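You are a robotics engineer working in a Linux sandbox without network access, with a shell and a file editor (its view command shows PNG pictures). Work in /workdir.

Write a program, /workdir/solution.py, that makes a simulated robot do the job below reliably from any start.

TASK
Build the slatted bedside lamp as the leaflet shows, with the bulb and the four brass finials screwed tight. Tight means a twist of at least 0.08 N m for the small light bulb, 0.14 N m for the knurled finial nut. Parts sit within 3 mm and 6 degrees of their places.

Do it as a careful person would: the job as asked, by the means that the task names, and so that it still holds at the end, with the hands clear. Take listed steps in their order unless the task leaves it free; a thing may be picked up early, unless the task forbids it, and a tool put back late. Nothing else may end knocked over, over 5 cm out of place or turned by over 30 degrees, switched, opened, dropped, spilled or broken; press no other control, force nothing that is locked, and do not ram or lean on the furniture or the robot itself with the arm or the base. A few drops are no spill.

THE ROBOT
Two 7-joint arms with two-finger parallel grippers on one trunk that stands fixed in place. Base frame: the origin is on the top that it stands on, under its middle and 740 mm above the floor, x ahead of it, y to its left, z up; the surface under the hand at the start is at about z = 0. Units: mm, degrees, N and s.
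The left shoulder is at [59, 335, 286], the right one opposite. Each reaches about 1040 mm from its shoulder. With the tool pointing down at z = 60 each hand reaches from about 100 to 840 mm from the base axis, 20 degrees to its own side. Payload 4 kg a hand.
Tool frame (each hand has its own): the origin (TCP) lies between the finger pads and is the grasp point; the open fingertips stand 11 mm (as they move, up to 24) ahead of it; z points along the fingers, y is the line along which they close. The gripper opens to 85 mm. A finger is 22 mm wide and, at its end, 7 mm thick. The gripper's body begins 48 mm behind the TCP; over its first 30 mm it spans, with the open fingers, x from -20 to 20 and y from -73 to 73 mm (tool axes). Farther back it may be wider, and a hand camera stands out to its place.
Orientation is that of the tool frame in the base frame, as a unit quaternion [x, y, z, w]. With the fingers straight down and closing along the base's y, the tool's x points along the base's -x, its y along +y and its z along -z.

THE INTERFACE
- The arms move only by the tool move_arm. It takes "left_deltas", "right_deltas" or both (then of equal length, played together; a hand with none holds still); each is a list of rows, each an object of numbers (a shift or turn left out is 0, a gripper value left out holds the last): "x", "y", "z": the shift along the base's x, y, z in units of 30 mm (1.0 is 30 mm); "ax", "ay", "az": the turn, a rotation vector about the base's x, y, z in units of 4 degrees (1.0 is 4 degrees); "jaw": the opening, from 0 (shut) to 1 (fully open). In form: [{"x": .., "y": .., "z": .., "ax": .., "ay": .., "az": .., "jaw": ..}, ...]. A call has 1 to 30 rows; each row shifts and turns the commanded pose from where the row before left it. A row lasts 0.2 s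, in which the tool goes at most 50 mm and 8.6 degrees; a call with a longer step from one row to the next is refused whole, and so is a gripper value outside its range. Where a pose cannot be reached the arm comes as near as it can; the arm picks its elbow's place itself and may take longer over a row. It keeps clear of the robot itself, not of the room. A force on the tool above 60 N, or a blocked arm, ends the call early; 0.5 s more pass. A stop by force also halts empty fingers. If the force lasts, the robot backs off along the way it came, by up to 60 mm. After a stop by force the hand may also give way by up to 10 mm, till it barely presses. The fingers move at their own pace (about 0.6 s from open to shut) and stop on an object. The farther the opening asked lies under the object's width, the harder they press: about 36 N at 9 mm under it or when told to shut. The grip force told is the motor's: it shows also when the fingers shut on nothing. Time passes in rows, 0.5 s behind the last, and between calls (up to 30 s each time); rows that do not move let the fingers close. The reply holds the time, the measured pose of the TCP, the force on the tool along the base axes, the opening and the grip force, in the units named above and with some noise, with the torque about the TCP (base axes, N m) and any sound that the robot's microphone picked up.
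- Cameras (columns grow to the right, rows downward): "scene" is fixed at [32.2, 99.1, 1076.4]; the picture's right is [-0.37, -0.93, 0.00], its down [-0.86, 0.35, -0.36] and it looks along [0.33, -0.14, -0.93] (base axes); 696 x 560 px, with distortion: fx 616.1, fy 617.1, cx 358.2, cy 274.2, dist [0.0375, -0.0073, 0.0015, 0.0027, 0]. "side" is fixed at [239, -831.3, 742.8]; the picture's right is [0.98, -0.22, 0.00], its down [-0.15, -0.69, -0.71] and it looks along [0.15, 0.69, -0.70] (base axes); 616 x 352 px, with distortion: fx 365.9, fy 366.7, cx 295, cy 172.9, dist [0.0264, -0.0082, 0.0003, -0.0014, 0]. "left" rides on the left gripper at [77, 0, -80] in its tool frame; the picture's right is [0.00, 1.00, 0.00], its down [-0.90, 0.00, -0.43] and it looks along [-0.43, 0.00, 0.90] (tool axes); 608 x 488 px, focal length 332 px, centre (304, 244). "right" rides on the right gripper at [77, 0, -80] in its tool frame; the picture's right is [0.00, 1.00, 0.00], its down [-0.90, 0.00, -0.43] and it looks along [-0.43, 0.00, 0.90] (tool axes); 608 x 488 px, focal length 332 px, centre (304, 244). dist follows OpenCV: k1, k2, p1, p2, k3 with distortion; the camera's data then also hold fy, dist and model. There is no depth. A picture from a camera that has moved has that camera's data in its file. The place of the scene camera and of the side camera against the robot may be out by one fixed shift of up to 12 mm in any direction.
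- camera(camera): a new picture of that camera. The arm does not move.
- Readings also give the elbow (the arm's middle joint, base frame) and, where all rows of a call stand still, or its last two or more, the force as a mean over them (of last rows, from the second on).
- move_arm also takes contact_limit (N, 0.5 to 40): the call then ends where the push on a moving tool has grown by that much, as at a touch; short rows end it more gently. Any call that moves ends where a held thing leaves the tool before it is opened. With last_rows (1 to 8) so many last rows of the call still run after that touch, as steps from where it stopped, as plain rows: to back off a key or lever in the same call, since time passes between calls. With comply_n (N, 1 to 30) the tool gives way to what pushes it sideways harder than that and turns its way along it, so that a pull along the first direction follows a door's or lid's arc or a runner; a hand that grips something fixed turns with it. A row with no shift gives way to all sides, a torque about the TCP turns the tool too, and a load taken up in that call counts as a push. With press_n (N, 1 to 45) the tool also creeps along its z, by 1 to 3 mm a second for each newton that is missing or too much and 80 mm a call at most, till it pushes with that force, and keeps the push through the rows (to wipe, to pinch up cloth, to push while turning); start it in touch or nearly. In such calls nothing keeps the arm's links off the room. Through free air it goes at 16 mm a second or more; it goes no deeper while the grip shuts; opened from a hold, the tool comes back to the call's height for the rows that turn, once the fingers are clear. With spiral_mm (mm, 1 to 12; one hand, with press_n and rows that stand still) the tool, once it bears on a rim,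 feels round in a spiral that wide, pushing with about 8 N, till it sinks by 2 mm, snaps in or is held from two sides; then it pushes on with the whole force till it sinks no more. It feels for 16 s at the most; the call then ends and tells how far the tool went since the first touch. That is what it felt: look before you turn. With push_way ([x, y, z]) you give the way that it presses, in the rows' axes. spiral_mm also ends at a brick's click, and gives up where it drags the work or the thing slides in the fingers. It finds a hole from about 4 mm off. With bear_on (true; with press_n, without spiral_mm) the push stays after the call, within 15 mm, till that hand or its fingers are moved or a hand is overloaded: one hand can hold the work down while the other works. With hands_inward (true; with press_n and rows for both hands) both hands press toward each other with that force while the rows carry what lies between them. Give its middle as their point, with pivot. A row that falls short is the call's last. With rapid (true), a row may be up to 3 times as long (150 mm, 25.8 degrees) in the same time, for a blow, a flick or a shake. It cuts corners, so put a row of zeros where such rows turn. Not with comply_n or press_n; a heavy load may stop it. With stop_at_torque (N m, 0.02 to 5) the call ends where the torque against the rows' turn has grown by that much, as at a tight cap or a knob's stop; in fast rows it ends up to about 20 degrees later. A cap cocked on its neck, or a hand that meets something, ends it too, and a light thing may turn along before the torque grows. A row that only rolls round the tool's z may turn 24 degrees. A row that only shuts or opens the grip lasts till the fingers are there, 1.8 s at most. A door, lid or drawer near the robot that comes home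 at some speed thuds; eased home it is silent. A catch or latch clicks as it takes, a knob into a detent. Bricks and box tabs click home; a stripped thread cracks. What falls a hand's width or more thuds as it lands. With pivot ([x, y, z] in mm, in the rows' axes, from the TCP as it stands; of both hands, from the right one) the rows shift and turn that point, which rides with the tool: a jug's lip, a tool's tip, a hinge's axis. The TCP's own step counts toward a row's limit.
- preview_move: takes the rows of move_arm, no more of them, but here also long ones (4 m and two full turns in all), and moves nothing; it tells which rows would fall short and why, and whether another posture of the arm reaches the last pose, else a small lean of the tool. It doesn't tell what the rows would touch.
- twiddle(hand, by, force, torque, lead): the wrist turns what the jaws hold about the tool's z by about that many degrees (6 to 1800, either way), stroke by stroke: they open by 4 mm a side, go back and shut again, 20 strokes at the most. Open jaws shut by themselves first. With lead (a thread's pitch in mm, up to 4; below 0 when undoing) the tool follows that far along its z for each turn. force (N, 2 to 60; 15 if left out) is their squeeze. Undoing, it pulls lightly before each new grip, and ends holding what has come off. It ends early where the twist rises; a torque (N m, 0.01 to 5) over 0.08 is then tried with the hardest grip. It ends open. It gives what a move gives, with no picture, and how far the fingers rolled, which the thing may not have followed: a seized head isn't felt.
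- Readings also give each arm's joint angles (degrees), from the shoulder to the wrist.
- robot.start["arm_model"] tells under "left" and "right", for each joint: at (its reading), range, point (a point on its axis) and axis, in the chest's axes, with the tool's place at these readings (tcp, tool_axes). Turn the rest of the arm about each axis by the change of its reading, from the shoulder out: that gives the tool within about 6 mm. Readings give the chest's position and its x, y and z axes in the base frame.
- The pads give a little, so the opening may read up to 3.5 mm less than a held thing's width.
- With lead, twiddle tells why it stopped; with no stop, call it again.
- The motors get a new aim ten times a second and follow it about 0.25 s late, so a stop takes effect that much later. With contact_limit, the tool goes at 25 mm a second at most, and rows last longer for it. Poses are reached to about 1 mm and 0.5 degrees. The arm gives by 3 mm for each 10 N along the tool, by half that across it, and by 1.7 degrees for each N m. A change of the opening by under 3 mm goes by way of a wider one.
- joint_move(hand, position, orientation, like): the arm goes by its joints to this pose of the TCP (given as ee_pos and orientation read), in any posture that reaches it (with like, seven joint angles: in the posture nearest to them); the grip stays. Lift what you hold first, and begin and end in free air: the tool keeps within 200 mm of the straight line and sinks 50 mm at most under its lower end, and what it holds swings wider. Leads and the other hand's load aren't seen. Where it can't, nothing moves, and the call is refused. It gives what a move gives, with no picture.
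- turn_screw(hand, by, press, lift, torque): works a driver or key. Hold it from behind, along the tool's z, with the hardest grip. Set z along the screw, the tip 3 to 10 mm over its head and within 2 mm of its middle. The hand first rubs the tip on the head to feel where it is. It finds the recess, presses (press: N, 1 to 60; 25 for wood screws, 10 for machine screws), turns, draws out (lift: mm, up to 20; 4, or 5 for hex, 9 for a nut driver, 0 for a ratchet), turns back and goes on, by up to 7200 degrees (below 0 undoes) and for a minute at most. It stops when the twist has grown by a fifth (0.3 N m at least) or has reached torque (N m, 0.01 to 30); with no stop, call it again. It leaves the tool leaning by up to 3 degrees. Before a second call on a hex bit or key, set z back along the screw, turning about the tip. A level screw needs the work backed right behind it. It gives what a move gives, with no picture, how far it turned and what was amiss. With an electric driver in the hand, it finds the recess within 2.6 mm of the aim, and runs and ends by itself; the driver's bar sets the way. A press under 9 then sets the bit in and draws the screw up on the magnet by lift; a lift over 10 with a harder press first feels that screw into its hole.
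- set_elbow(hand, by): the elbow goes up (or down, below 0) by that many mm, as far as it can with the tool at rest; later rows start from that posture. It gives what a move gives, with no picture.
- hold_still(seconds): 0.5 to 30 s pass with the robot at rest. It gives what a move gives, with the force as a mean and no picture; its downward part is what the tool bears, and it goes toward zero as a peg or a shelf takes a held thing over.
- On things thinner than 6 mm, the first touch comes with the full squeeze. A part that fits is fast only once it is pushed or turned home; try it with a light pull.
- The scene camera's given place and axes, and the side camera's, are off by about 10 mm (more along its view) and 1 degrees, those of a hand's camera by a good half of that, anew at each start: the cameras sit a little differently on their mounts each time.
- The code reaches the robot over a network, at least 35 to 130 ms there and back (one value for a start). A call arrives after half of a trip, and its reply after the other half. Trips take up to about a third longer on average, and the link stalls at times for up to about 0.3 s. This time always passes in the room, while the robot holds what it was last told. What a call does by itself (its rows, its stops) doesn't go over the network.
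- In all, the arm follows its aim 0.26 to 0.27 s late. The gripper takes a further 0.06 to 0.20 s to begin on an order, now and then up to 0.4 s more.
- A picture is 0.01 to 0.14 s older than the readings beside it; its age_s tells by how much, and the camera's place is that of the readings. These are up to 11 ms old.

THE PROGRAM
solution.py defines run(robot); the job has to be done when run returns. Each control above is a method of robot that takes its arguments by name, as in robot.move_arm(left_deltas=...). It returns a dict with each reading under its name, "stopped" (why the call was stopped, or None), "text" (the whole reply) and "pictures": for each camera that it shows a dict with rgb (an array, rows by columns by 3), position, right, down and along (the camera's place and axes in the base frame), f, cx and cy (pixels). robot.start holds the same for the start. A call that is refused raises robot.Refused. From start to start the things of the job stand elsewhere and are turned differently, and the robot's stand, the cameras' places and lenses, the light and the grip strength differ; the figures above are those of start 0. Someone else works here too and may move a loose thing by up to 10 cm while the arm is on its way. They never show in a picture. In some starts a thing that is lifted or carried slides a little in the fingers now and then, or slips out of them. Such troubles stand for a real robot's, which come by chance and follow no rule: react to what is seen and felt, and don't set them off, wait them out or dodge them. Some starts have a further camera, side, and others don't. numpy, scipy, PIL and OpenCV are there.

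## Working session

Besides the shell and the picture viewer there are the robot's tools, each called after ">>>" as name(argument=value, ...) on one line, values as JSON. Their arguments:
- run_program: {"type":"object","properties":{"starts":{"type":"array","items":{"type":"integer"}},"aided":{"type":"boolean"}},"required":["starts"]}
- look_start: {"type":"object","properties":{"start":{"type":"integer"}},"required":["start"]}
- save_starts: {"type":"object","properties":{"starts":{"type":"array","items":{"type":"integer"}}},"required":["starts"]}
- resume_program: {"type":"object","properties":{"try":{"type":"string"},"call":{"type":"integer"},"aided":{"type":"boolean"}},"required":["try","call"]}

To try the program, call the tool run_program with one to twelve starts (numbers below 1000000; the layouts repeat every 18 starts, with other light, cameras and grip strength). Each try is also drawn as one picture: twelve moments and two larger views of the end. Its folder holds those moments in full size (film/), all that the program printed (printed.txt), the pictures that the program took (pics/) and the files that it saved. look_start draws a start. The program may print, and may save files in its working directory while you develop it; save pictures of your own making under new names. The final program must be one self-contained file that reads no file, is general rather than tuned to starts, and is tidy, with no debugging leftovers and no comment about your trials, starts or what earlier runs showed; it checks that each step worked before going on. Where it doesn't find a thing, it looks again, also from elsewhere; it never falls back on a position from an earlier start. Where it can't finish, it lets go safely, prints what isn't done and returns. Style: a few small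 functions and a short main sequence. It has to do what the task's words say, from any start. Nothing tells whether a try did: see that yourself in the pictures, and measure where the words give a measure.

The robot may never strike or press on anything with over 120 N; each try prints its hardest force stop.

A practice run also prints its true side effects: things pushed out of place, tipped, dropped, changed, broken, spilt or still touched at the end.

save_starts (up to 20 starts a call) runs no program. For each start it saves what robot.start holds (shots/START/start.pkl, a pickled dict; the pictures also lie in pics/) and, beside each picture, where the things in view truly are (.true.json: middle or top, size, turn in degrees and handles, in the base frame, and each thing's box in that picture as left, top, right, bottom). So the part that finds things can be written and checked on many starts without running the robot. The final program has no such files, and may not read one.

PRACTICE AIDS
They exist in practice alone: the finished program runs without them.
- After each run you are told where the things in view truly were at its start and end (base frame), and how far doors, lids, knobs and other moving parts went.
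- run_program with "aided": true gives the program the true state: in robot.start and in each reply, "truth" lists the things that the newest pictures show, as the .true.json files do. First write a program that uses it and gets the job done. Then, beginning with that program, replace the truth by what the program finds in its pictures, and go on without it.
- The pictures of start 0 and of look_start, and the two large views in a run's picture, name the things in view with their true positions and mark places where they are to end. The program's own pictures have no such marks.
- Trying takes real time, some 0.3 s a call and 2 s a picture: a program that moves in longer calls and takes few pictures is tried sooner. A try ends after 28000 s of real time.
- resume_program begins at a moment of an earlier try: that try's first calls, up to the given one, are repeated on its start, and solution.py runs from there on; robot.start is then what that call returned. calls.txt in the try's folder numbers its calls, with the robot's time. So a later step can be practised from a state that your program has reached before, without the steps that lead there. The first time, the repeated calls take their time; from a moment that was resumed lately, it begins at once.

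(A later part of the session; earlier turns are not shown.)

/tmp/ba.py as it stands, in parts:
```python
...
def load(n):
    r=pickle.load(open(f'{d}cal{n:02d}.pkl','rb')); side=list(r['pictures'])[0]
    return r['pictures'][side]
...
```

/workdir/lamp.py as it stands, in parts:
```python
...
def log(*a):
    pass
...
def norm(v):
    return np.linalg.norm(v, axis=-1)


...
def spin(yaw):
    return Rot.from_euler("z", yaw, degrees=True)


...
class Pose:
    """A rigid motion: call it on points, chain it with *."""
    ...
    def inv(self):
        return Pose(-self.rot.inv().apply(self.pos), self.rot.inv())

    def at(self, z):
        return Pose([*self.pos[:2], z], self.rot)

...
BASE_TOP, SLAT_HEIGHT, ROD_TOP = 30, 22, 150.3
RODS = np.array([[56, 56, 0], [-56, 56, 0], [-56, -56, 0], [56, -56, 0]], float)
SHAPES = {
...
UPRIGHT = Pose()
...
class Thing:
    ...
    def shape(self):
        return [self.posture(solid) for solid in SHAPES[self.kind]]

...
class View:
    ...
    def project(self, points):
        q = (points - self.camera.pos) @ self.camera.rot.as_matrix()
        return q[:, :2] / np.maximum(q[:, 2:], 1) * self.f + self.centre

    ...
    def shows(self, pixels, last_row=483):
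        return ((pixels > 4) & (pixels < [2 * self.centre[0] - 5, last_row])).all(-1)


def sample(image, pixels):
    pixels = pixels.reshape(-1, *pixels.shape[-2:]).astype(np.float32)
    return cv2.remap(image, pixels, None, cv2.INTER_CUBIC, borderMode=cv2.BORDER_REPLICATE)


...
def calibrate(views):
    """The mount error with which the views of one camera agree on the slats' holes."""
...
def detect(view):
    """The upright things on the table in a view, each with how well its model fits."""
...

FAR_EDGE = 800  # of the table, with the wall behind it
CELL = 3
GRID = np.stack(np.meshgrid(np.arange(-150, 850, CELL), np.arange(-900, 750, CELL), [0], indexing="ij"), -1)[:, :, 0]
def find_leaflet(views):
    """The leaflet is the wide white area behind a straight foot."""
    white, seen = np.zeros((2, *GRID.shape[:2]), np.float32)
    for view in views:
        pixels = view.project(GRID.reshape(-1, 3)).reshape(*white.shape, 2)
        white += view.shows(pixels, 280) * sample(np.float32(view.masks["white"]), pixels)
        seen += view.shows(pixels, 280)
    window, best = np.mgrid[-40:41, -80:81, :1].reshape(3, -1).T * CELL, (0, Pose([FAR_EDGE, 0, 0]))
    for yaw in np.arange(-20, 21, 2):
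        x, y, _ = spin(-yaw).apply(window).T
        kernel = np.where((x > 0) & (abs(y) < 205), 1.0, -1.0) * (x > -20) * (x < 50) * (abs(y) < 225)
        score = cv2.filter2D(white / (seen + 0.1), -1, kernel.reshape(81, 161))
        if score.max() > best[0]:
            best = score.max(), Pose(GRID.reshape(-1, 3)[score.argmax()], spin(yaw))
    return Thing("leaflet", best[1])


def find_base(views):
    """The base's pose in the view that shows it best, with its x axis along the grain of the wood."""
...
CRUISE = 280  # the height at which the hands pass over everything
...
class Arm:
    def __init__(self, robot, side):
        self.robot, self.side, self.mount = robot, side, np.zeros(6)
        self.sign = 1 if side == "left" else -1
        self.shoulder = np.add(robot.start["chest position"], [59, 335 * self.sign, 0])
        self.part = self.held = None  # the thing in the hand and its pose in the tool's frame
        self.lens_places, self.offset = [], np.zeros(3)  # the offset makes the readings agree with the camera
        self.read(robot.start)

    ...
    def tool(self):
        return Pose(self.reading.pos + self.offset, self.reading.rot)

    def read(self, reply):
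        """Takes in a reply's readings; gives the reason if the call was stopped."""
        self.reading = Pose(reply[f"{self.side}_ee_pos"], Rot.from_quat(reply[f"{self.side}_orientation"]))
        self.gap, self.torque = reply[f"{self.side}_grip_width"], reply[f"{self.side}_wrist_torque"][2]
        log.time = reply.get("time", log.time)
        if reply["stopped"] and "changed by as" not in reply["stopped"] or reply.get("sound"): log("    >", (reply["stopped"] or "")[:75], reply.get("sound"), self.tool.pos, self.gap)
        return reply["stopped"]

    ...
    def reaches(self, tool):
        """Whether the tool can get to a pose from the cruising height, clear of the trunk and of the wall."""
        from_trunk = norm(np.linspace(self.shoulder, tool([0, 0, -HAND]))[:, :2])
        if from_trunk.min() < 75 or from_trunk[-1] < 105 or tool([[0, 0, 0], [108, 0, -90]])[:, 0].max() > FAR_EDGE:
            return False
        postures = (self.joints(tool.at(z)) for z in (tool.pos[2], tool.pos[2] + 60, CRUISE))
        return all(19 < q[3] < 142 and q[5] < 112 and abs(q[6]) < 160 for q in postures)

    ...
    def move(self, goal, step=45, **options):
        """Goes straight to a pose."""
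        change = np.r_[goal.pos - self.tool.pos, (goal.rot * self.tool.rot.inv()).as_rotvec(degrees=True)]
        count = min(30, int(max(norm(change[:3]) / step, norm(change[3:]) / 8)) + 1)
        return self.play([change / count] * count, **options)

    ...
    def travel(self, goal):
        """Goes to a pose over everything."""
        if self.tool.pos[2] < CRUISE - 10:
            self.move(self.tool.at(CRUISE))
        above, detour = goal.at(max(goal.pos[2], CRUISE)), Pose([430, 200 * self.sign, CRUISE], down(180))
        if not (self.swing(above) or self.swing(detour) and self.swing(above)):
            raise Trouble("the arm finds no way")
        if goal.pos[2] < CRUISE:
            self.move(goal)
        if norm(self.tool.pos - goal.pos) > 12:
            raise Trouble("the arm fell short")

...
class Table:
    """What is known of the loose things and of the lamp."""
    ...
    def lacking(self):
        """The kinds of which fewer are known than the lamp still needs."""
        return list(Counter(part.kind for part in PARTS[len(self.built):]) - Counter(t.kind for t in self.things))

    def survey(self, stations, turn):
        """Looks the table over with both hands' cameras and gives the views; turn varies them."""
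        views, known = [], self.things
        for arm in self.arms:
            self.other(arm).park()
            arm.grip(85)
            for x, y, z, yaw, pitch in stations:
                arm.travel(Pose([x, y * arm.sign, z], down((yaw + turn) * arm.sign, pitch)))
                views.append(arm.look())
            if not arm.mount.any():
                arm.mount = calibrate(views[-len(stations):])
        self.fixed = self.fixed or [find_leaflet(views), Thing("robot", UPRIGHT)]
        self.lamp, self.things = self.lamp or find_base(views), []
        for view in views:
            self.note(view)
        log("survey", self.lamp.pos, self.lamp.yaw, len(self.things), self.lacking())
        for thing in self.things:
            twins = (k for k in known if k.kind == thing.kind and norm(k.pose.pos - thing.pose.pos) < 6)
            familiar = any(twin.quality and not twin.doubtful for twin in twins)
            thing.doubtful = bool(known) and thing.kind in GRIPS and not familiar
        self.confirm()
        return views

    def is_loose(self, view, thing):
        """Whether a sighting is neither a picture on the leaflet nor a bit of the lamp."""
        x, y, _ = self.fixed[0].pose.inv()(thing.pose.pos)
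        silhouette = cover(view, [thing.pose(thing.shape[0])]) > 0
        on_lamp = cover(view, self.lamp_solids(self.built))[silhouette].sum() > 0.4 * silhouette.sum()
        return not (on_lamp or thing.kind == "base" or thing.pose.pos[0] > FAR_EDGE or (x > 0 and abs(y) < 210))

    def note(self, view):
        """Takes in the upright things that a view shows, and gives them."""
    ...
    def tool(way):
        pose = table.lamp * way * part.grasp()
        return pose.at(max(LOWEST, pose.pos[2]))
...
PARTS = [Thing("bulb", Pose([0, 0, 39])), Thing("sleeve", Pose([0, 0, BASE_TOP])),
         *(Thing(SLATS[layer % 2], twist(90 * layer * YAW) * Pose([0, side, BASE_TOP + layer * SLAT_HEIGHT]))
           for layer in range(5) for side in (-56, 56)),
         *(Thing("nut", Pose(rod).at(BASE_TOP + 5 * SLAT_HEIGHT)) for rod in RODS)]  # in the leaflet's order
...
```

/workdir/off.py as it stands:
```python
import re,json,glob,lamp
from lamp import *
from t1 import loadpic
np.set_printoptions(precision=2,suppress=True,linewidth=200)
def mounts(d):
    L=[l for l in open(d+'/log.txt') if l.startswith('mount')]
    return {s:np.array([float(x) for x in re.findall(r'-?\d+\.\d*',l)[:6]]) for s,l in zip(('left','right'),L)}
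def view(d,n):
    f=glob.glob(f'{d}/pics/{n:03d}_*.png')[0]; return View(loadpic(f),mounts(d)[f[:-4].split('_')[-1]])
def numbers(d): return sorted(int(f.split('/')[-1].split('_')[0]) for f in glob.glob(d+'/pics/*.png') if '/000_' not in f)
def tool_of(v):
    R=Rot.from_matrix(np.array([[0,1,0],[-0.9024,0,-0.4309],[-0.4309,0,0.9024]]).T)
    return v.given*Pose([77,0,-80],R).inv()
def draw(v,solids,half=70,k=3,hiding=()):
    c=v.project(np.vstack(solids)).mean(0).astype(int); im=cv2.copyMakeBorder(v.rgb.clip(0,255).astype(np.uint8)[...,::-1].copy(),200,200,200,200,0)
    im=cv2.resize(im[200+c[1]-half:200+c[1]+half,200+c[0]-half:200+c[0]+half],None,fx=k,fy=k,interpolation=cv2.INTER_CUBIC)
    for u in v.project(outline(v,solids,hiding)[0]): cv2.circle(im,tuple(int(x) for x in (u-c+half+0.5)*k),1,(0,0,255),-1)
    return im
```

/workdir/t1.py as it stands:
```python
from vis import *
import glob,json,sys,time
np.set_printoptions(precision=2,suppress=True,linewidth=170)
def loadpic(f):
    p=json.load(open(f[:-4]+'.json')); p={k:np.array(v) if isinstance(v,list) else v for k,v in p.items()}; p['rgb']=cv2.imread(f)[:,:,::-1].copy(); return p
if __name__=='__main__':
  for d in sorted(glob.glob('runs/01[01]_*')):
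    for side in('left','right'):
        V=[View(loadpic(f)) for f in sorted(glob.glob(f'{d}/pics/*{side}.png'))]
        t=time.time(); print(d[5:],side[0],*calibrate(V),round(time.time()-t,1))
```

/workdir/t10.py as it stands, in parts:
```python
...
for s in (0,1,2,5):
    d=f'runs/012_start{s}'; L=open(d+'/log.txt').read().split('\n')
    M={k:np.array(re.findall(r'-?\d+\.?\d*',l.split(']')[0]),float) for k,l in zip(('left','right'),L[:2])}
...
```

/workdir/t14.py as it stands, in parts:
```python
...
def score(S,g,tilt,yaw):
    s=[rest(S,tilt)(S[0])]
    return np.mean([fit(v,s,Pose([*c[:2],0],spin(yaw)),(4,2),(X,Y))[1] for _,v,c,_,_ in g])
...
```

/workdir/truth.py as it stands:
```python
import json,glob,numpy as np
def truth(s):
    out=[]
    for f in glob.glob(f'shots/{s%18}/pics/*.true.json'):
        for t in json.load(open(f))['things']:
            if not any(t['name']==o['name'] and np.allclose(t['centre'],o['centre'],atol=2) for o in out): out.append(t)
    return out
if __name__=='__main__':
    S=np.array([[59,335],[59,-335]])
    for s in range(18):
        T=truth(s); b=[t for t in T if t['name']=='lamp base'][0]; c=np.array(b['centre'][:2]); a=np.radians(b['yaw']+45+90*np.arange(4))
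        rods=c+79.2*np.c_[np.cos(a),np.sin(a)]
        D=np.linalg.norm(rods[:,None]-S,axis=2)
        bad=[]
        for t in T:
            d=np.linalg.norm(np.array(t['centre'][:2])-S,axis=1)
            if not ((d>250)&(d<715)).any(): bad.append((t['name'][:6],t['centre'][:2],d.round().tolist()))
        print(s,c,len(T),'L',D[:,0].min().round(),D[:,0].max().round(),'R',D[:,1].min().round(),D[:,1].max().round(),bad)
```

View /workdir/v/ends50.png

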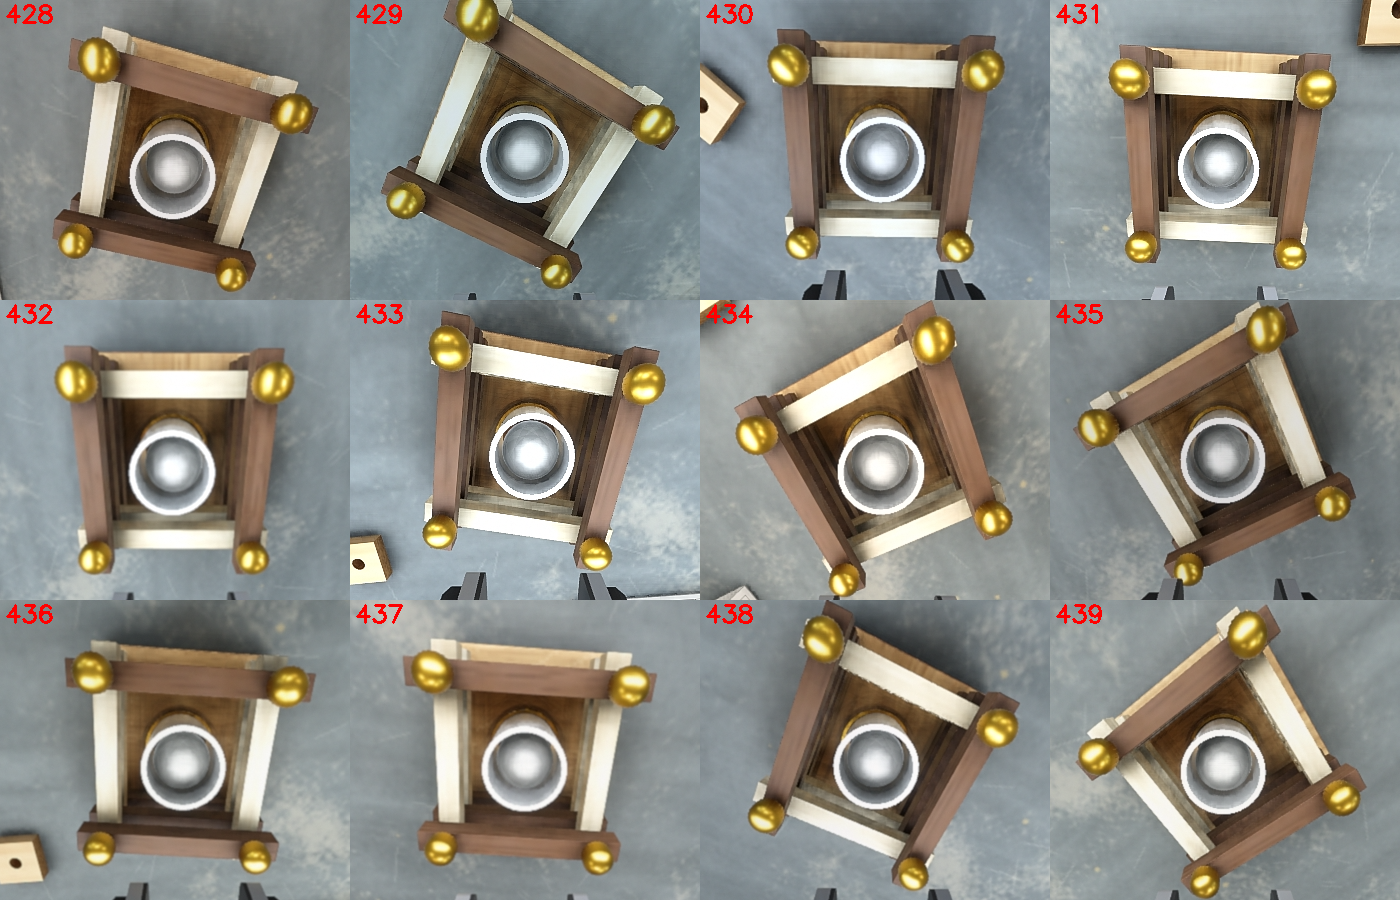

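```bash
cd /workdir && sed -n 194,212p runs/050_start439/log.txt | cut -c1-220; awk '$2>1135 && $2<1262' runs/050_start439/calls.txt | awk '{printf "%s:%s:%s ", $1,$2,$4}'; echo; ls runs/050_start439/pics | wc -l; ls runs/050_start439/pics | sed -n 1,6p; ls runs/050_start439/film; cat pic.py; grep -n "slipped\|did not get\|no suitable" -B8 runs/050_start429/log.txt | cut -c1-200
```

```text
  slide 15.8 [0.   0.   0.06] 0.0 0.95 [ 0.64 -0.91 -0.01]
  lined [0.75 0.28] [-0.05  0.04 -0.17] 153.1
  lower 130 129.9
  lower 114.0 117.7
  lamp [339.05 -97.15] 86.29 0.72
  check 1 [-0.3  -0.69 -1.39] 0.99
TROUBLE the arm fell short @1146.9
survey [338.66 -97.11   0.  ] 86.26 6 []
    > stopped in row 4 (left hand): the force on the tool passed its limit at 85  None [682.95 334.2  213.69] 84.6
TROUBLE stopped in row 4 (left hand): the force on the tool passed its limit at 85 N (the readings are from after the stop); the commanded pose is now the measured one @1253.5
survey [338.66 -97.11   0.  ] 86.26 5 []
plan nut [396.  66.] left -217 True 8 [ 0.  0. 28.] 0 30.38 @1377.5
  seen True [-0.15  0.23] -0.19 1.0
  seen True [-0.13 -0.37] -0.46 0.92
  at [0.39 0.47 0.06]
  held 21.7 [0.48 0.79] 0.0 0.78
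  lamp [339.36 -97.24] 86.26 0.73
  slide 21.7 [-0.    0.   -0.14] 0.0 0.97 [ 0.59 -0.93  0.3 ]
  lined [ 0.73 -0.33] [-0.07 -0.04 -0.03] 153.02
657:1136.5:joint_move 658:1138.7:move_arm 659:1139.5:move_arm 660:1139.6:camera 661:1141.8:move_arm 662:1145.5:joint_move 663:1146.9:move_arm 664:1147.7:move_arm 665:1149.5:move_arm 666:1150.5:move_arm 667:1151.5:move_arm 668:1152.9:joint_move 669:1153.7:move_arm 670:1155.0:move_arm 671:1163.4:joint_move 672:1164.2:move_arm 673:1164.3:camera 674:1166.1:joint_move 675:1166.9:move_arm 676:1167.0:camera 677:1172.3:joint_move 678:1173.1:move_arm 679:1173.2:camera 680:1174.9:joint_move 681:1175.7:move_arm 682:1175.8:camera 683:1177.6:joint_move 684:1178.4:move_arm 685:1178.5:camera 686:1184.4:joint_move 687:1185.2:move_arm 688:1185.3:camera 689:1191.7:joint_move 690:1192.5:move_arm 691:1192.6:camera 692:1197.1:joint_move 693:1198.3:move_arm 694:1202.5:joint_move 695:1203.4:move_arm 696:1203.5:camera 697:1205.4:joint_move 698:1206.2:move_arm 699:1206.3:camera 700:1211.6:joint_move 701:1212.4:move_arm 702:1212.5:camera 703:1214.3:joint_move 704:1215.1:move_arm 705:1215.2:camera 706:1217.0:joint_move 707:1217.8:move_arm 708:1217.9:camera 709:1223.9:joint_move 710:1224.7:move_arm 711:1224.8:camera 712:1231.1:joint_move 713:1231.9:move_arm 714:1232.0:camera 715:1241.8:joint_move 716:1242.6:move_arm 717:1251.6:joint_move 718:1253.5:move_arm 719:1254.3:move_arm 720:1255.3:move_arm 721:1256.1:move_arm 722:1257.1:move_arm 723:1258.5:joint_move 724:1259.3:move_arm 
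364
000_left.json
000_left.png
000_right.json
000_right.png
000_scene.json
000_scene.png
00_0s.png
01_49s.png
02_108s.png
03_187s.png
04_354s.png
05_576s.png
06_791s.png
07_1094s.png
08_1347s.png
09_1704s.png
10_2049s.png
11_2469s.png
import sys
from off import *
def at(d,t0,t1):
    cams=[l.split() for l in open(d+'/calls.txt') if 'camera' in l]; N=numbers(d)
    return [(n,float(c[1])) for c,n in zip(cams,N) if t0<=float(c[1])<=t1]
def sheet(d,ns,out,cols=3,k=0.75):
    ims=[cv2.resize(view(d,n).rgb.clip(0,255).astype(np.uint8)[...,::-1],None,fx=k,fy=k,interpolation=cv2.INTER_AREA) for n in ns]
    for im,n in zip(ims,ns): cv2.putText(im,str(n),(5,20),0,0.6,(0,0,255),2)
    ims+=[ims[0]*0]*(-len(ims)%cols)
    cv2.imwrite(out,np.vstack([np.hstack(ims[i:i+cols]) for i in range(0,len(ims),cols)]))
if __name__=='__main__':
    d=sys.argv[1]; L=[x for r in sys.argv[3:] for x in at(d,*map(float,r.split('-')))]; print(L); sheet(d,[n for n,_ in L],sys.argv[2])
74-  check 1 [1.42 0.69 3.9 ] 0.95
75-plan maple [ 271. -290.] right -162 False 82 [ 4.  0. 30.] 15 61.41 @457.4
76-  seen True [-0.02 -0.45] 0.04 1.0
77-  seen True [-0.14 -0.08] 0.02 1.0
78-  at [0.77 0.81 0.09]
79-  held 16.0 [0.35 0.38] -0.23 0.85
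80-  aside [ 300. -270.    0.] -225.0 44.32
81-    > stopped (right hand): the held thing left the tool; the commanded pose is n None [ 294.42 -278.21  279.29] 0.0
82:TROUBLE a part slipped out of the fingers @483.2
--
121-  lined [-0.53  0.33] [0.36 0.31 0.1 ] 153.56
122-  lower 130 129.4
123-  lower 92.5 93.3
124-  lamp [352.21 -85.64] 4.29 0.69
125-  check 1 [-0.52  0.37 -0.5 ] 0.86
126-plan maple [ 193. -411.] right -178 False 91 [-34.   0.  30.] 15 105.63 @786.7
127-  seen True [0.17 0.41] -0.03 0.98
128-  seen True [ 0.33 -0.02] 0.01 0.99
129:TROUBLE the fingers did not get round the maple @807.7
--
146-  held 16.0 [-0.17  0.31] -0.13 0.98
147-  lamp [352.36 -85.46] 4.29 0.78
148-  slide 16.0 [-0.    0.    0.33] 0.0 0.97 [0.57 0.69 0.08]
149-  lined [-1.03 -0.57] [-0.18 -0.3  -0.19] 152.65
150-  lower 130 137.3
151-  lower 92.0 96.3
152-  lamp [352.46 -85.71] 4.26 0.68
153-  check 1 [ 0.68  0.55 -0.84] 1.0
154:TROUBLE no suitable part is in sight and in reach @1054.4
```

```bash
cd /workdir && cat off.py; python pic.py runs/050_start439 v/a.png 1160-1235; python - <<'EOF'
from off import *
import lamp
from lamp import *
from pic import at
d='runs/050_start439'
np.set_printoptions(precision=1,suppress=True)
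L=at(d,1160,1235)
vs=[view(d,n) for n,_ in L]
calibrate(vs[:7]); calibrate(vs[7:])
first=[view(d,n) for n,_ in at(d,1,78)]
calibrate(first[:7]); calibrate(first[7:])
lf=find_leaflet(first); print('leaflet',lf.pose.pos,lf.pose.yaw)
for (n,t),v in zip(L,vs):
    for th,s in detect(v):
        if th.pose.pos[0]>560 and s>0.45: print(n,t,th.kind,th.pose.pos,round(s,2),lf.pose.inv()(th.pose.pos))
EOF
```

```text
import re,json,glob,lamp
from lamp import *
from t1 import loadpic
np.set_printoptions(precision=2,suppress=True,linewidth=200)
def mounts(d):
    L=[l for l in open(d+'/log.txt') if l.startswith('mount')]
    return {s:np.array([float(x) for x in re.findall(r'-?\d+\.\d*',l)[:6]]) for s,l in zip(('left','right'),L)}
def view(d,n):
    f=glob.glob(f'{d}/pics/{n:03d}_*.png')[0]; return View(loadpic(f),mounts(d)[f[:-4].split('_')[-1]])
def numbers(d): return sorted(int(f.split('/')[-1].split('_')[0]) for f in glob.glob(d+'/pics/*.png') if '/000_' not in f)
def tool_of(v):
    R=Rot.from_matrix(np.array([[0,1,0],[-0.9024,0,-0.4309],[-0.4309,0,0.9024]]).T)
    return v.given*Pose([77,0,-80],R).inv()
def draw(v,solids,half=70,k=3,hiding=()):
    c=v.project(np.vstack(solids)).mean(0).astype(int); im=cv2.copyMakeBorder(v.rgb.clip(0,255).astype(np.uint8)[...,::-1].copy(),200,200,200,200,0)
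    im=cv2.resize(im[200+c[1]-half:200+c[1]+half,200+c[0]-half:200+c[0]+half],None,fx=k,fy=k,interpolation=cv2.INTER_CUBIC)
    for u in v.project(outline(v,solids,hiding)[0]): cv2.circle(im,tuple(int(x) for x in (u-c+half+0.5)*k),1,(0,0,255),-1)
    return im
[(724, 1164.3), (727, 1167.0), (730, 1173.2), (733, 1175.8), (736, 1178.5), (739, 1185.3), (742, 1192.6), (747, 1203.5), (750, 1206.3), (754, 1212.5), (757, 1215.2), (760, 1217.9), (763, 1224.8), (766, 1232.0)]
leaflet [726. 309.   0.] -2.0
724 1164.3 block [872.3  28.2   0. ] 0.49 [ 156.  -275.5    0. ]
```

View /workdir/v/a.png

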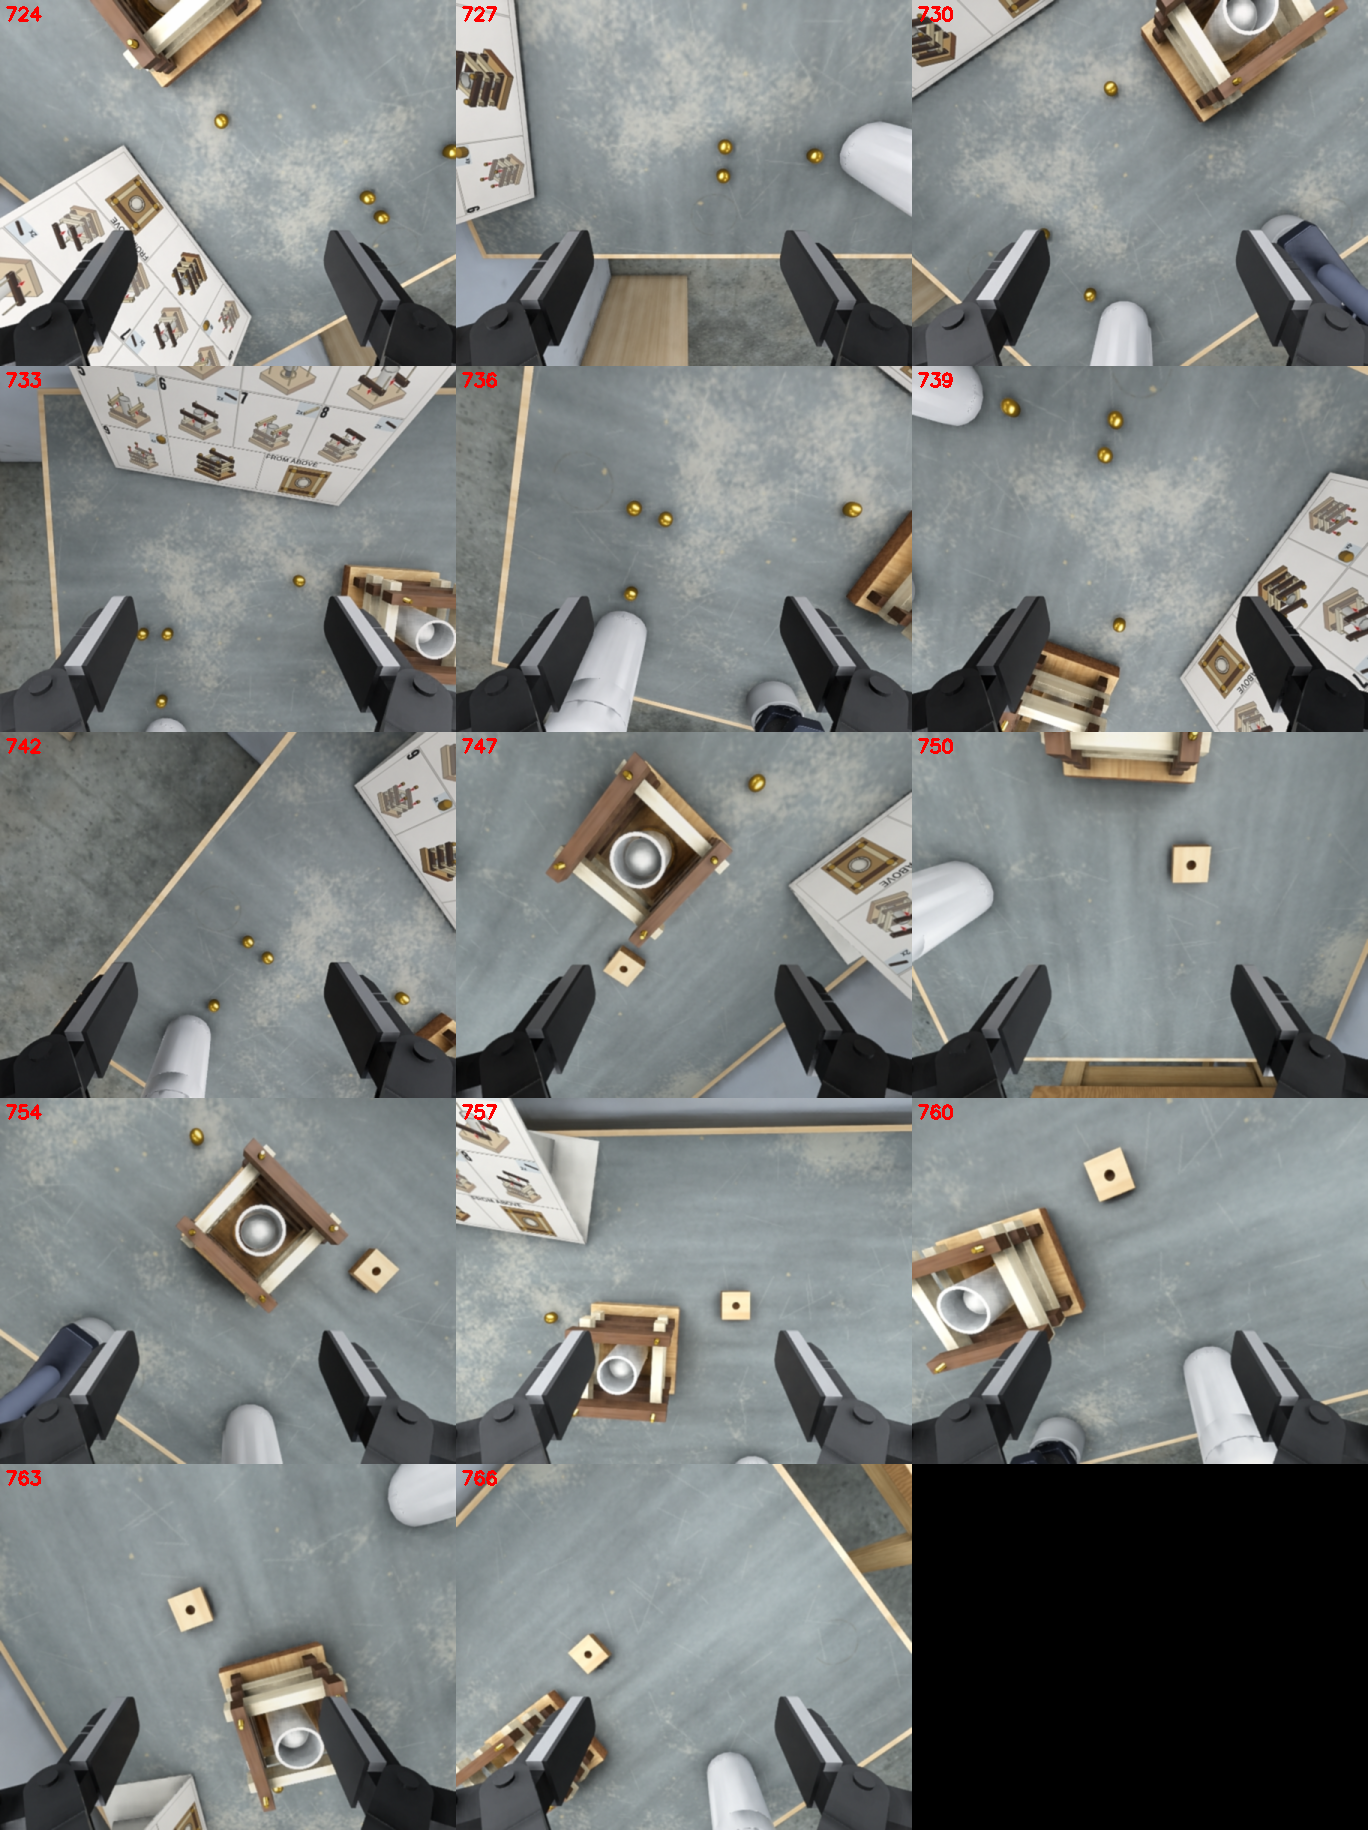

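```bash
cd /workdir && cat > t46.py <<'EOF'
# the leaflet finder on every saved first survey
from off import *
import sys, os, collections
def first(d): return [view(d,n) for n in numbers(d)[:14]]
def dirs():
    return [d for pat in ('runs/04[0-3]*','runs/047*','runs/050*','runs/03*') for d in sorted(glob.glob(pat)) if os.path.exists(d+'/log.txt') and len(mounts(d))==2 and len(numbers(d))>=14]
if __name__=='__main__':
    D=dirs(); k=int(sys.argv[1]); seen=set()
    for d in D:
        s=int(d.split('start')[1])
        if s in seen or s%2!=k: continue
        seen.add(s)
        try: l=find_leaflet(first(d)); print(s%18,s,d,l.pose.pos[:2].round(),round(l.pose.yaw),flush=True)
        except Exception as e: print(s%18,s,d,'ERR',e)
EOF
time (for k in 0 1; do OMP_NUM_THREADS=1 python t46.py $k > v/t46_$k.txt 2>&1 & done; wait); cat v/t46_?.txt | sort -n -k1,1 -k2,2 | awk '{k=$1; $1=""; $3=""; a[k]=a[k]" |"$0} END{for(i=0;i<18;i++) print i, a[i]}'
```

```text
0  | 306  [543. 168.] -2 | 414  [540. 165.] 0 | 432  [537. 168.] 0
1  | 307  [570. 300.] -2 | 415  [570. 294.] -2 | 433  [570. 294.] -2
2  | 308  [537. 192.] 0 | 416  [738. 357.] -4 | 434  [741. 360.] -2
3  | 309  [582. 117.] 0 | 417  [585. 117.] 0 | 435  [582. 117.] 0
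4  | 202  [576. 156.] 4 | 310  [576. 153.] 4 | 400  [576. 153.] 4 | 418  [576. 147.] 4 | 436  [576. 156.] 4
5  | 311  [588. 222.] 0 | 401  [588. 219.] 0 | 419  [591. 219.] 0 | 437  [591. 222.] 0
6  | 402  [585. 27.] 0 | 420  [585. 27.] 0 | 438  [585. 27.] 0
7  | 403  [723. 336.] -2 | 421  [528. 183.] 0 | 439  [726. 309.] -2
8  | 404  [588. 192.] 0 | 422  [588. 192.] 0
9  | 405  [579. 153.] -2 | 423  [579. 165.] -2
10  | 406  [582. 129.] -2 | 424  [579. 129.] -2
11  | 407  [573. 96.] 2 | 425  [573. 99.] 2
12  | 120  [561. 159.] 2 | 210  [561. 162.] 2 | 300  [561. 165.] 2 | 408  [561. 162.] 2 | 426  [561. 162.] 2
13  | 211  [576. 231.] 0 | 301  [579. 234.] 0 | 409  [576. 234.] 0 | 427  [579. 234.] 0
14  | 302  [588. 300.] 2 | 410  [588. 285.] 2 | 428  [588. 300.] 2
15  | 123  [588. 222.] 0 | 303  [591. 222.] 0 | 411  [588. 222.] 0 | 429  [588. 222.] 0
16  | 304  [588. 117.] 0 | 412  [588. 120.] 0 | 430  [588. 117.] 0
17  | 125  [570. -36.] 0 | 305  [570. -39.] 0 | 413  [573. -30.] -2 | 431  [570. -36.] 0
real	0m21.447s
user	0m39.011s
sys	0m2.876s
```

```bash
cd /workdir && cat > t47.py <<'EOF'
from t46 import *
import pickle
def maps(views):
    white, seen = np.zeros((2, *GRID.shape[:2]), np.float32); rgb=np.zeros((*GRID.shape[:2],3),np.float32)
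    for view in views:
        pixels = view.project(GRID.reshape(-1, 3)).reshape(*white.shape, 2)
        ok=view.shows(pixels, 280)
        white += ok * sample(np.float32(view.masks["white"]), pixels); seen += ok; rgb+=ok[...,None]*sample(view.rgb,pixels)
    return white/(seen+0.1), rgb/(seen[...,None]+1e-3)
if __name__=='__main__':
    rows=[]
    for s in (416,439,403,421,428):
        d=[x for x in dirs() if x.endswith(f'start{s}')][0]
        w,rgb=maps(first(d))
        a=np.repeat(np.uint8(w.clip(0,1)*255)[...,None],3,2); b=np.uint8(rgb.clip(0,255))[...,::-1]
        im=np.hstack([x[::-1,::-1][:190] for x in (a,b)]).copy(); cv2.putText(im,str(s),(5,185),0,0.6,(0,0,255),2); rows.append(im)
    cv2.imwrite('v/a.png',np.vstack(rows))
EOF
python t47.py
```

```text
(no output)
```

View /workdir/v/a.png

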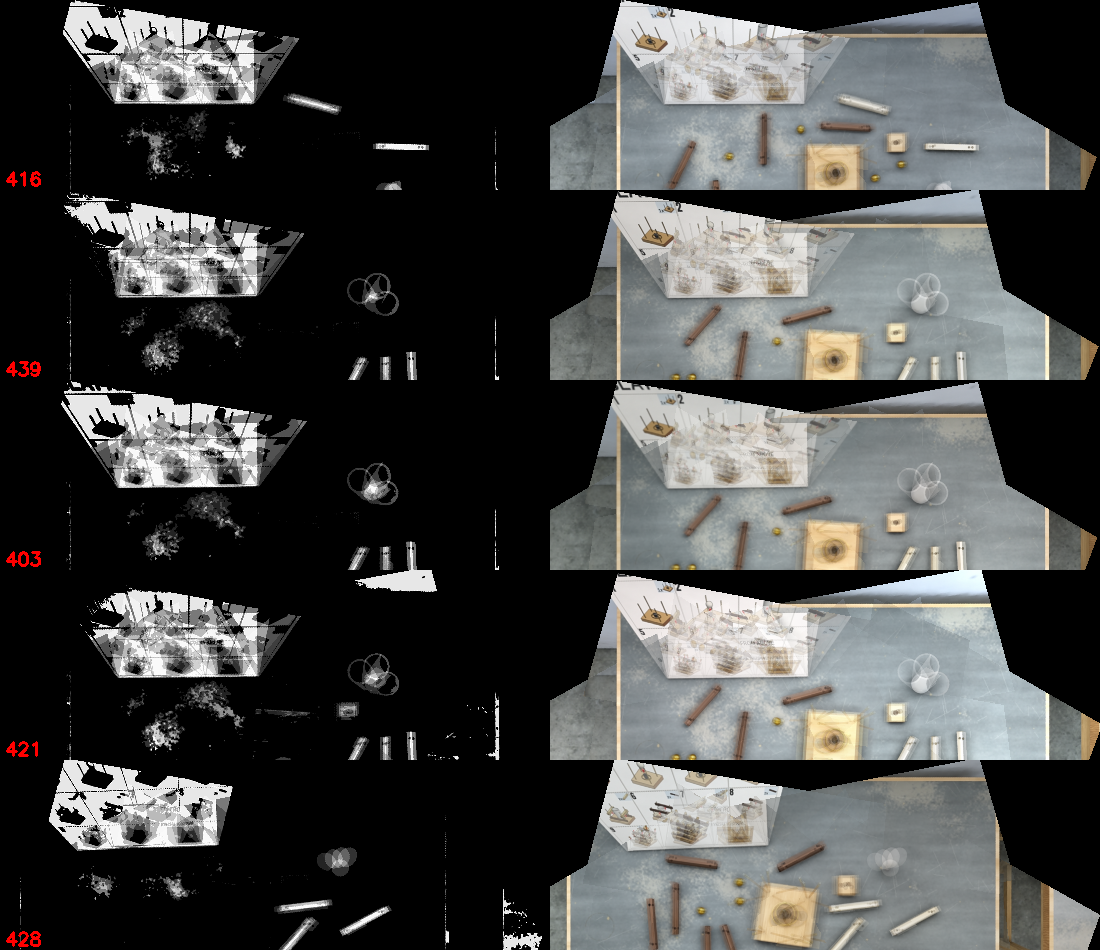

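```bash
cd /workdir && cat > edit7.py <<'EOF'
s = open('lamp.py').read()
def rep(a, b, n=1):
    global s
    assert s.count(a) == n, (a, s.count(a))
    s = s.replace(a, b)
rep('''FAR_EDGE = 800  # of the table, with the wall behind it
''', '')
rep('''    window, best = np.mgrid[-40:41, -80:81, :1].reshape(3, -1).T * CELL, (0, Pose([FAR_EDGE, 0, 0]))
''', '''    window, found = np.mgrid[-40:41, -80:81, :1].reshape(3, -1).T * CELL, []
''')
rep('(x > -20) * (x < 50)', '(x > -90) * (x < 50)')
rep('''        if score.max() > best[0]:
            best = score.max(), Pose(GRID.reshape(-1, 3)[score.argmax()], spin(yaw))
    return Thing("leaflet", best[1])
''', '''        found.append((score.max(), Pose(GRID.reshape(-1, 3)[score.argmax()], spin(yaw))))
    log("leaflet", *(lambda s, p: (s, p.pos, p.yaw))(*max(found, key=lambda f: f[0])))
    return Thing("leaflet", max(found, key=lambda f: f[0])[1])
''')
rep('''        self.part = self.held = None  # the thing''', '''        self.far_edge = np.inf  # of the table, with the wall behind it
        self.part = self.held = None  # the thing''')
rep('''        if from_trunk.min() < 75 or from_trunk[-1] < 105 or tool([[0, 0, 0], [108, 0, -90]])[:, 0].max() > FAR_EDGE:
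''', '''        ahead = tool([[0, 0, 0], [108, 0, -90]])[:, 0].max()
        if from_trunk.min() < 75 or from_trunk[-1] < 105 or ahead > self.far_edge:
''')
rep('''        if goal.pos[2] < CRUISE:
            self.move(goal)
        if norm(self.tool.pos - goal.pos) > 12:
''', '''        touched = goal.pos[2] < CRUISE and self.move(goal, 5, contact_limit=10)
        if touched or norm(self.tool.pos - goal.pos) > 12:
''')
rep('''        self.fixed = self.fixed or [find_leaflet(views), Thing("robot", UPRIGHT)]
''', '''        self.fixed = self.fixed or [find_leaflet(views), Thing("robot", UPRIGHT)]
        for arm in self.arms:
            arm.far_edge = self.fixed[0].pose.pos[0] + LEAFLET_DEPTH
''')
rep('''        return not (on_lamp or thing.kind == "base" or thing.pose.pos[0] > FAR_EDGE or (x > 0 and abs(y) < 210))
''', '''        return not (on_lamp or thing.kind == "base" or x > LEAFLET_DEPTH or (x > 0 and abs(y) < 210))
''')
rep('''RODS = np.array(''', '''LEAFLET_DEPTH = 210  # from its foot to the table's far edge
RODS = np.array(''')
open('lamp.py', 'w').write(s)
EOF
python edit7.py && cat > t48.py <<'EOF'
from t46 import *
from t9 import Fake
k=int(sys.argv[1]); seen=set(); last=[]
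lamp.log=lambda *a:last.append(a); lamp.log.time=0
for d in dirs():
    s=int(d.split('start')[1])
    if s in seen or s%2!=k: continue
    seen.add(s); V=first(d)
    l=find_leaflet(V); sc=last[-1][1]
    T=Table(Fake); T.fixed=[l,Thing('robot',UPRIGHT)]; T.lamp=find_base(V)
    for v in V: T.note(v)
    extra=Counter(t.kind for t in T.things)-Counter([p.kind for p in PARTS]+['block'])
    far=[(t.kind,t.pose.pos[:2].round().tolist()) for t in T.things if t.kind in extra]
    print(s%18,s,f'{l.pose.pos[0]:.0f},{l.pose.pos[1]:.0f},{l.pose.yaw:.0f} s{sc:.0f}',T.lacking() or '',far or '',flush=True)
EOF
time (for k in 0 1; do OMP_NUM_THREADS=1 python t48.py $k > v/t46_$k.txt 2>&1 & done; wait); cat v/t46_?.txt | sort -n -k1,1 -k2,2 | awk '{k=$1; $1=""; a[k]=a[k]" |"$0} END{for(i=0;i<18;i++) print i, a[i]}'; sed -n 129,140p runs/050_start429/log.txt | cut -c1-200; sed -n 154,164p runs/050_start429/log.txt | cut -c1-200
```

```text
0  | 306 543,168,-2 s991 | 414 540,168,0 s1132 | 432 537,168,0 s1159
1  | 307 570,297,-2 s1038 | 415 570,294,-2 s1152 | 433 570,294,-2 s1143
2  | 308 537,192,0 s1212 | 416 537,192,0 s1148 | 434 537,192,0 s1138 [('block', [385.0, 837.0]), ('block', [420.0, -291.0])]
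3  | 309 582,117,0 s1004 | 417 585,117,0 s1068 | 435 582,117,0 s1095
4  | 202 582,87,4 s913 | 310 576,153,4 s1066 | 400 582,87,4 s893 | 418 576,153,4 s1109 | 436 582,87,4 s940
5  | 311 588,222,0 s1032 | 401 588,222,0 s1088 | 419 591,222,0 s953 | 437 591,300,-2 s1060
6  | 402 585,27,0 s1052 ['maple'] | 420 585,27,0 s1171 ['maple'] | 438 585,27,0 s1032 ['maple']
7  | 403 528,183,0 s1041 | 421 786,-510,-2 s973 [('block', [845.0, 371.0]), ('block', [420.0, -290.0])] | 439 528,183,0 s927
8  | 404 588,192,0 s1161 | 422 588,192,0 s1164
9  | 405 582,162,-2 s1132 | 423 579,165,-2 s1056
10  | 406 585,216,-2 s914 [('block', [405.0, 819.0]), ('block', [473.0, -340.0])] | 424 582,213,-2 s1004
11  | 407 573,99,2 s767 | 425 573,111,2 s1036
12  | 120 561,159,2 s886 | 210 561,162,2 s857 | 300 564,162,2 s823 | 408 561,162,0 s698 | 426 561,162,2 s673
13  | 211 576,231,0 s1153 | 301 579,234,0 s1167 | 409 576,234,0 s1253 | 427 579,234,0 s1227
14  | 302 588,300,2 s1053 | 410 588,285,2 s1213 | 428 588,300,2 s1213 [('nut', [425.0, 179.0]), ('nut', [397.0, 293.0]), ('nut', [481.0, 180.0]), ('nut', [196.0, 459.0]), ('nut', [647.0, -672.0])]
15  | 123 588,222,0 s1215 | 303 591,222,0 s744 | 411 588,222,0 s1214 | 429 588,222,0 s1135
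16  | 304 588,117,0 s1141 | 412 588,120,0 s1120 | 430 588,117,0 s1060
17  | 125 570,-36,0 s1127 | 305 570,-39,0 s1185 | 413 570,-42,0 s918 | 431 570,-39,0 s1165
TROUBLE the fingers did not get round the maple @807.7
survey [352.02 -85.88   0.  ] 4.42 8 ['maple']
  inspect maple [ 193. -411.   11.] 2 False [ 193. -411.   11.] 0 0.94
  check 6 [-0.54 -0.61  2.02] 0.1
  search maple [ 329. -373.   80.]0.17 [391. 306.  75.]0.12
plan maple [ 193. -411.] right -178 False 96 [-8.  0. 30.] 30 87.78 @953.1
  seen True [0.01 0.16] 0.16 1.0
  seen False [0.19 0.33] 0.0 0.99
  at [0.23 0.56 0.57]
  held 16.3 [0.33 0.33] -0.02 0.84
  aside [ 210. -300.    0.] -225.0 67.35
  slide 16.3 [  0.09   0.   -10.54] -0.35 0.74 [ 0.25 -0.61  0.07]
TROUBLE no suitable part is in sight and in reach @1054.4
survey [352.17 -85.78   0.  ] 4.19 7 ['maple']
  check 6 [-0.03 -0.05  2.35] 0.12
  search maple [ 301. -387.    8.]0.81 [ 296. -370.   92.]0.41 [384. 321.  75.]0.10 [ 301. -388.    7.]0.86
  inspect maple [ 301. -388.    7.] 4 True [ 301. -387.    8.] 0 0.94
plan mapleL [ 301. -387.] right -177 True 10 [-10.  -0.  30.] 0 146.12 @1225.5
  seen False [0.77 0.23] 0.1 0.95
  seen False [ 0.57 -0.12] 0.09 0.93
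  at [0.57 1.19 0.44]
  held 22.1 [-0.01  0.4 ] -0.15 0.99
  slide 22.1 [ 0.   -0.   -0.17] 0.0 0.91 [ 0.15 -0.64  0.07]
real	4m33.353s
user	8m58.079s
sys	0m0.757s
```

```bash
cd /workdir && cat > t49.py <<'EOF'
from t47 import *
out={}
for d in dirs():
    s=int(d.split('start')[1])
    if s not in out: out[s]=maps(first(d))[0]
pickle.dump(out,open('v/white.pkl','wb'))
EOF
python t49.py && cat > t50.py <<'EOF'
import pickle, numpy as np, cv2
from lamp import GRID, CELL, spin
W=pickle.load(open('v/white.pkl','rb'))
T={0:(540,167),1:(570,295),2:(537,192),3:(583,117),4:(576,153),5:(589,220),6:(585,27),7:(528,183),8:(588,192),9:(579,162),10:(580,129),11:(573,98),12:(561,162),13:(578,233),14:(588,300),15:(588,222),16:(588,118),17:(570,-37)}
window=np.mgrid[-40:41,-80:81,:1].reshape(3,-1).T*CELL
for front,back,side,lam in [(20,50,225,0),(20,50,225,1),(20,50,225,2),(15,15,225,0),(15,15,240,0),(20,20,240,0),(20,20,240,.5),(12,12,240,0),(12,12,240,.3),(15,15,240,.5),(15,30,240,.5),(15,30,240,1)]:
    K=[]
    for yaw in np.arange(-10,11,2):
        x,y,_=spin(-yaw).apply(window).T
        K.append((np.where((x>0)&(abs(y)<205),1.0,-1.0)*(x>-front)*(x<back)*(abs(y)<side)).reshape(81,161))
    errs=[];ratio=[]
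    for s,w in W.items():
        S=np.max([cv2.filter2D(w,-1,k) for k in K],0); top=S.max(); S=S-lam*GRID[...,0]*(GRID[...,0]>400)-1e4*(GRID[...,0]<=400)*(lam>0)
        p=GRID.reshape(-1,3)[S.argmax()][:2]; e=np.abs(p-T[s%18]); errs.append((e[0],e[1],s))
        near=(np.abs(GRID[...,0]-T[s%18][0])<30)
        ratio.append((S[near].max()-S[~near].max())/top)
    errs=np.array(errs)
    print(front,back,side,lam,'dx max',errs[:,0].max(),'dy top',np.sort(errs[:,1])[-4:],'lead',np.sort(ratio)[:4].round(2),flush=True)
EOF
time python t50.py
```

```text
20 50 225 0 dx max 204 dy top [126 153 165 168] lead [-0.1  -0.04 -0.02 -0.  ]
20 50 225 1 dx max 3 dy top [ 6  7  9 15] lead [0.05 0.12 0.14 0.16]
20 50 225 2 dx max 3 dy top [ 6  7  9 15] lead [0.2  0.24 0.25 0.25]
15 15 225 0 dx max 3 dy top [13 13 17 20] lead [0.2  0.36 0.39 0.39]
15 15 240 0 dx max 3 dy top [12 13 20 23] lead [0.2  0.36 0.39 0.39]
20 20 240 0 dx max 3 dy top [12 17 23 23] lead [0.16 0.38 0.39 0.4 ]
20 20 240 0.5 dx max 3 dy top [ 9 17 23 23] lead [0.36 0.36 0.37 0.4 ]
12 12 240 0 dx max 5 dy top [15 17 23 23] lead [0.19 0.34 0.36 0.37]
12 12 240 0.3 dx max 5 dy top [15 17 23 23] lead [0.22 0.23 0.26 0.33]
15 15 240 0.5 dx max 3 dy top [12 13 20 23] lead [0.21 0.22 0.25 0.27]
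15 30 240 0.5 dx max 3 dy top [11 12 23 26] lead [0.2  0.25 0.28 0.29]
15 30 240 1 dx max 3 dy top [11 12 23 26] lead [0.35 0.36 0.37 0.37]
real	0m54.118s
user	0m50.517s
sys	0m3.784s
```

```bash
cd /workdir && cat > t51.py <<'EOF'
exec(open('t50.py').read().split('for front')[0])
for front,back,side,far in [(20,20,225,1e9),(20,20,225,1400),(20,30,225,1400),(20,30,225,1200),(20,50,225,1200)]:
    K=[]
    for yaw in np.arange(-10,11,2):
        x,y,_=spin(-yaw).apply(window).T
        K.append((np.where((x>0)&(abs(y)<205),1.0,-1.0)*(x>-front)*(x<back)*(abs(y)<side)).reshape(81,161))
    for wall in (0,1):
        errs=[];ratio=[]
        for s,w in W.items():
            if wall: w=np.maximum(w,0.9*np.float32((GRID[...,0]>T[s%18][0]+245)&(GRID[...,1]<-100)&(GRID[...,1]>-550)))
            S=np.max([cv2.filter2D(w,-1,k) for k in K],0)*(far-GRID[...,0])
            p=GRID.reshape(-1,3)[S.argmax()][:2]; e=np.abs(p-T[s%18]); errs.append((e[0],e[1],s))
            near=(np.abs(GRID[...,0]-T[s%18][0])<30)
            ratio.append(S[~near].max()/S[near].max())
        errs=np.array(errs)
        print(front,back,side,far,wall,'dx max',errs[:,0].max(),'dy top',np.sort(errs[:,1])[-4:],'rival',np.sort(ratio)[-4:].round(2),flush=True)
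EOF
time python t51.py
```

```text
20 20 225 1000000000.0 0 dx max 3 dy top [14 17 23 66] rival [0.6  0.61 0.62 0.84]
20 20 225 1000000000.0 1 dx max 245 dy top [640 645 645 645] rival [1.47 1.51 1.53 1.71]
20 20 225 1400 0 dx max 591 dy top [ 23  66 603 684] rival [0.97 0.98 1.03 1.04]
20 20 225 1400 1 dx max 567 dy top [512 528 567 603] rival [1.03 1.09 1.1  1.2 ]
20 30 225 1400 0 dx max 594 dy top [525 528 609 699] rival [1.08 1.09 1.09 1.1 ]
20 30 225 1400 1 dx max 570 dy top [528 567 609 640] rival [1.1  1.11 1.11 1.3 ]
20 30 225 1200 0 dx max 612 dy top [594 594 609 699] rival [1.21 1.22 1.24 1.25]
20 30 225 1200 1 dx max 610 dy top [594 594 609 699] rival [1.21 1.22 1.25 1.26]
20 50 225 1200 0 dx max 607 dy top [1165 1168 1171 1179] rival [1.12 1.19 1.24 1.24]
20 50 225 1200 1 dx max 607 dy top [1165 1168 1171 1179] rival [1.13 1.19 1.24 1.24]
real	0m44.918s
user	0m43.920s
sys	0m1.180s
```

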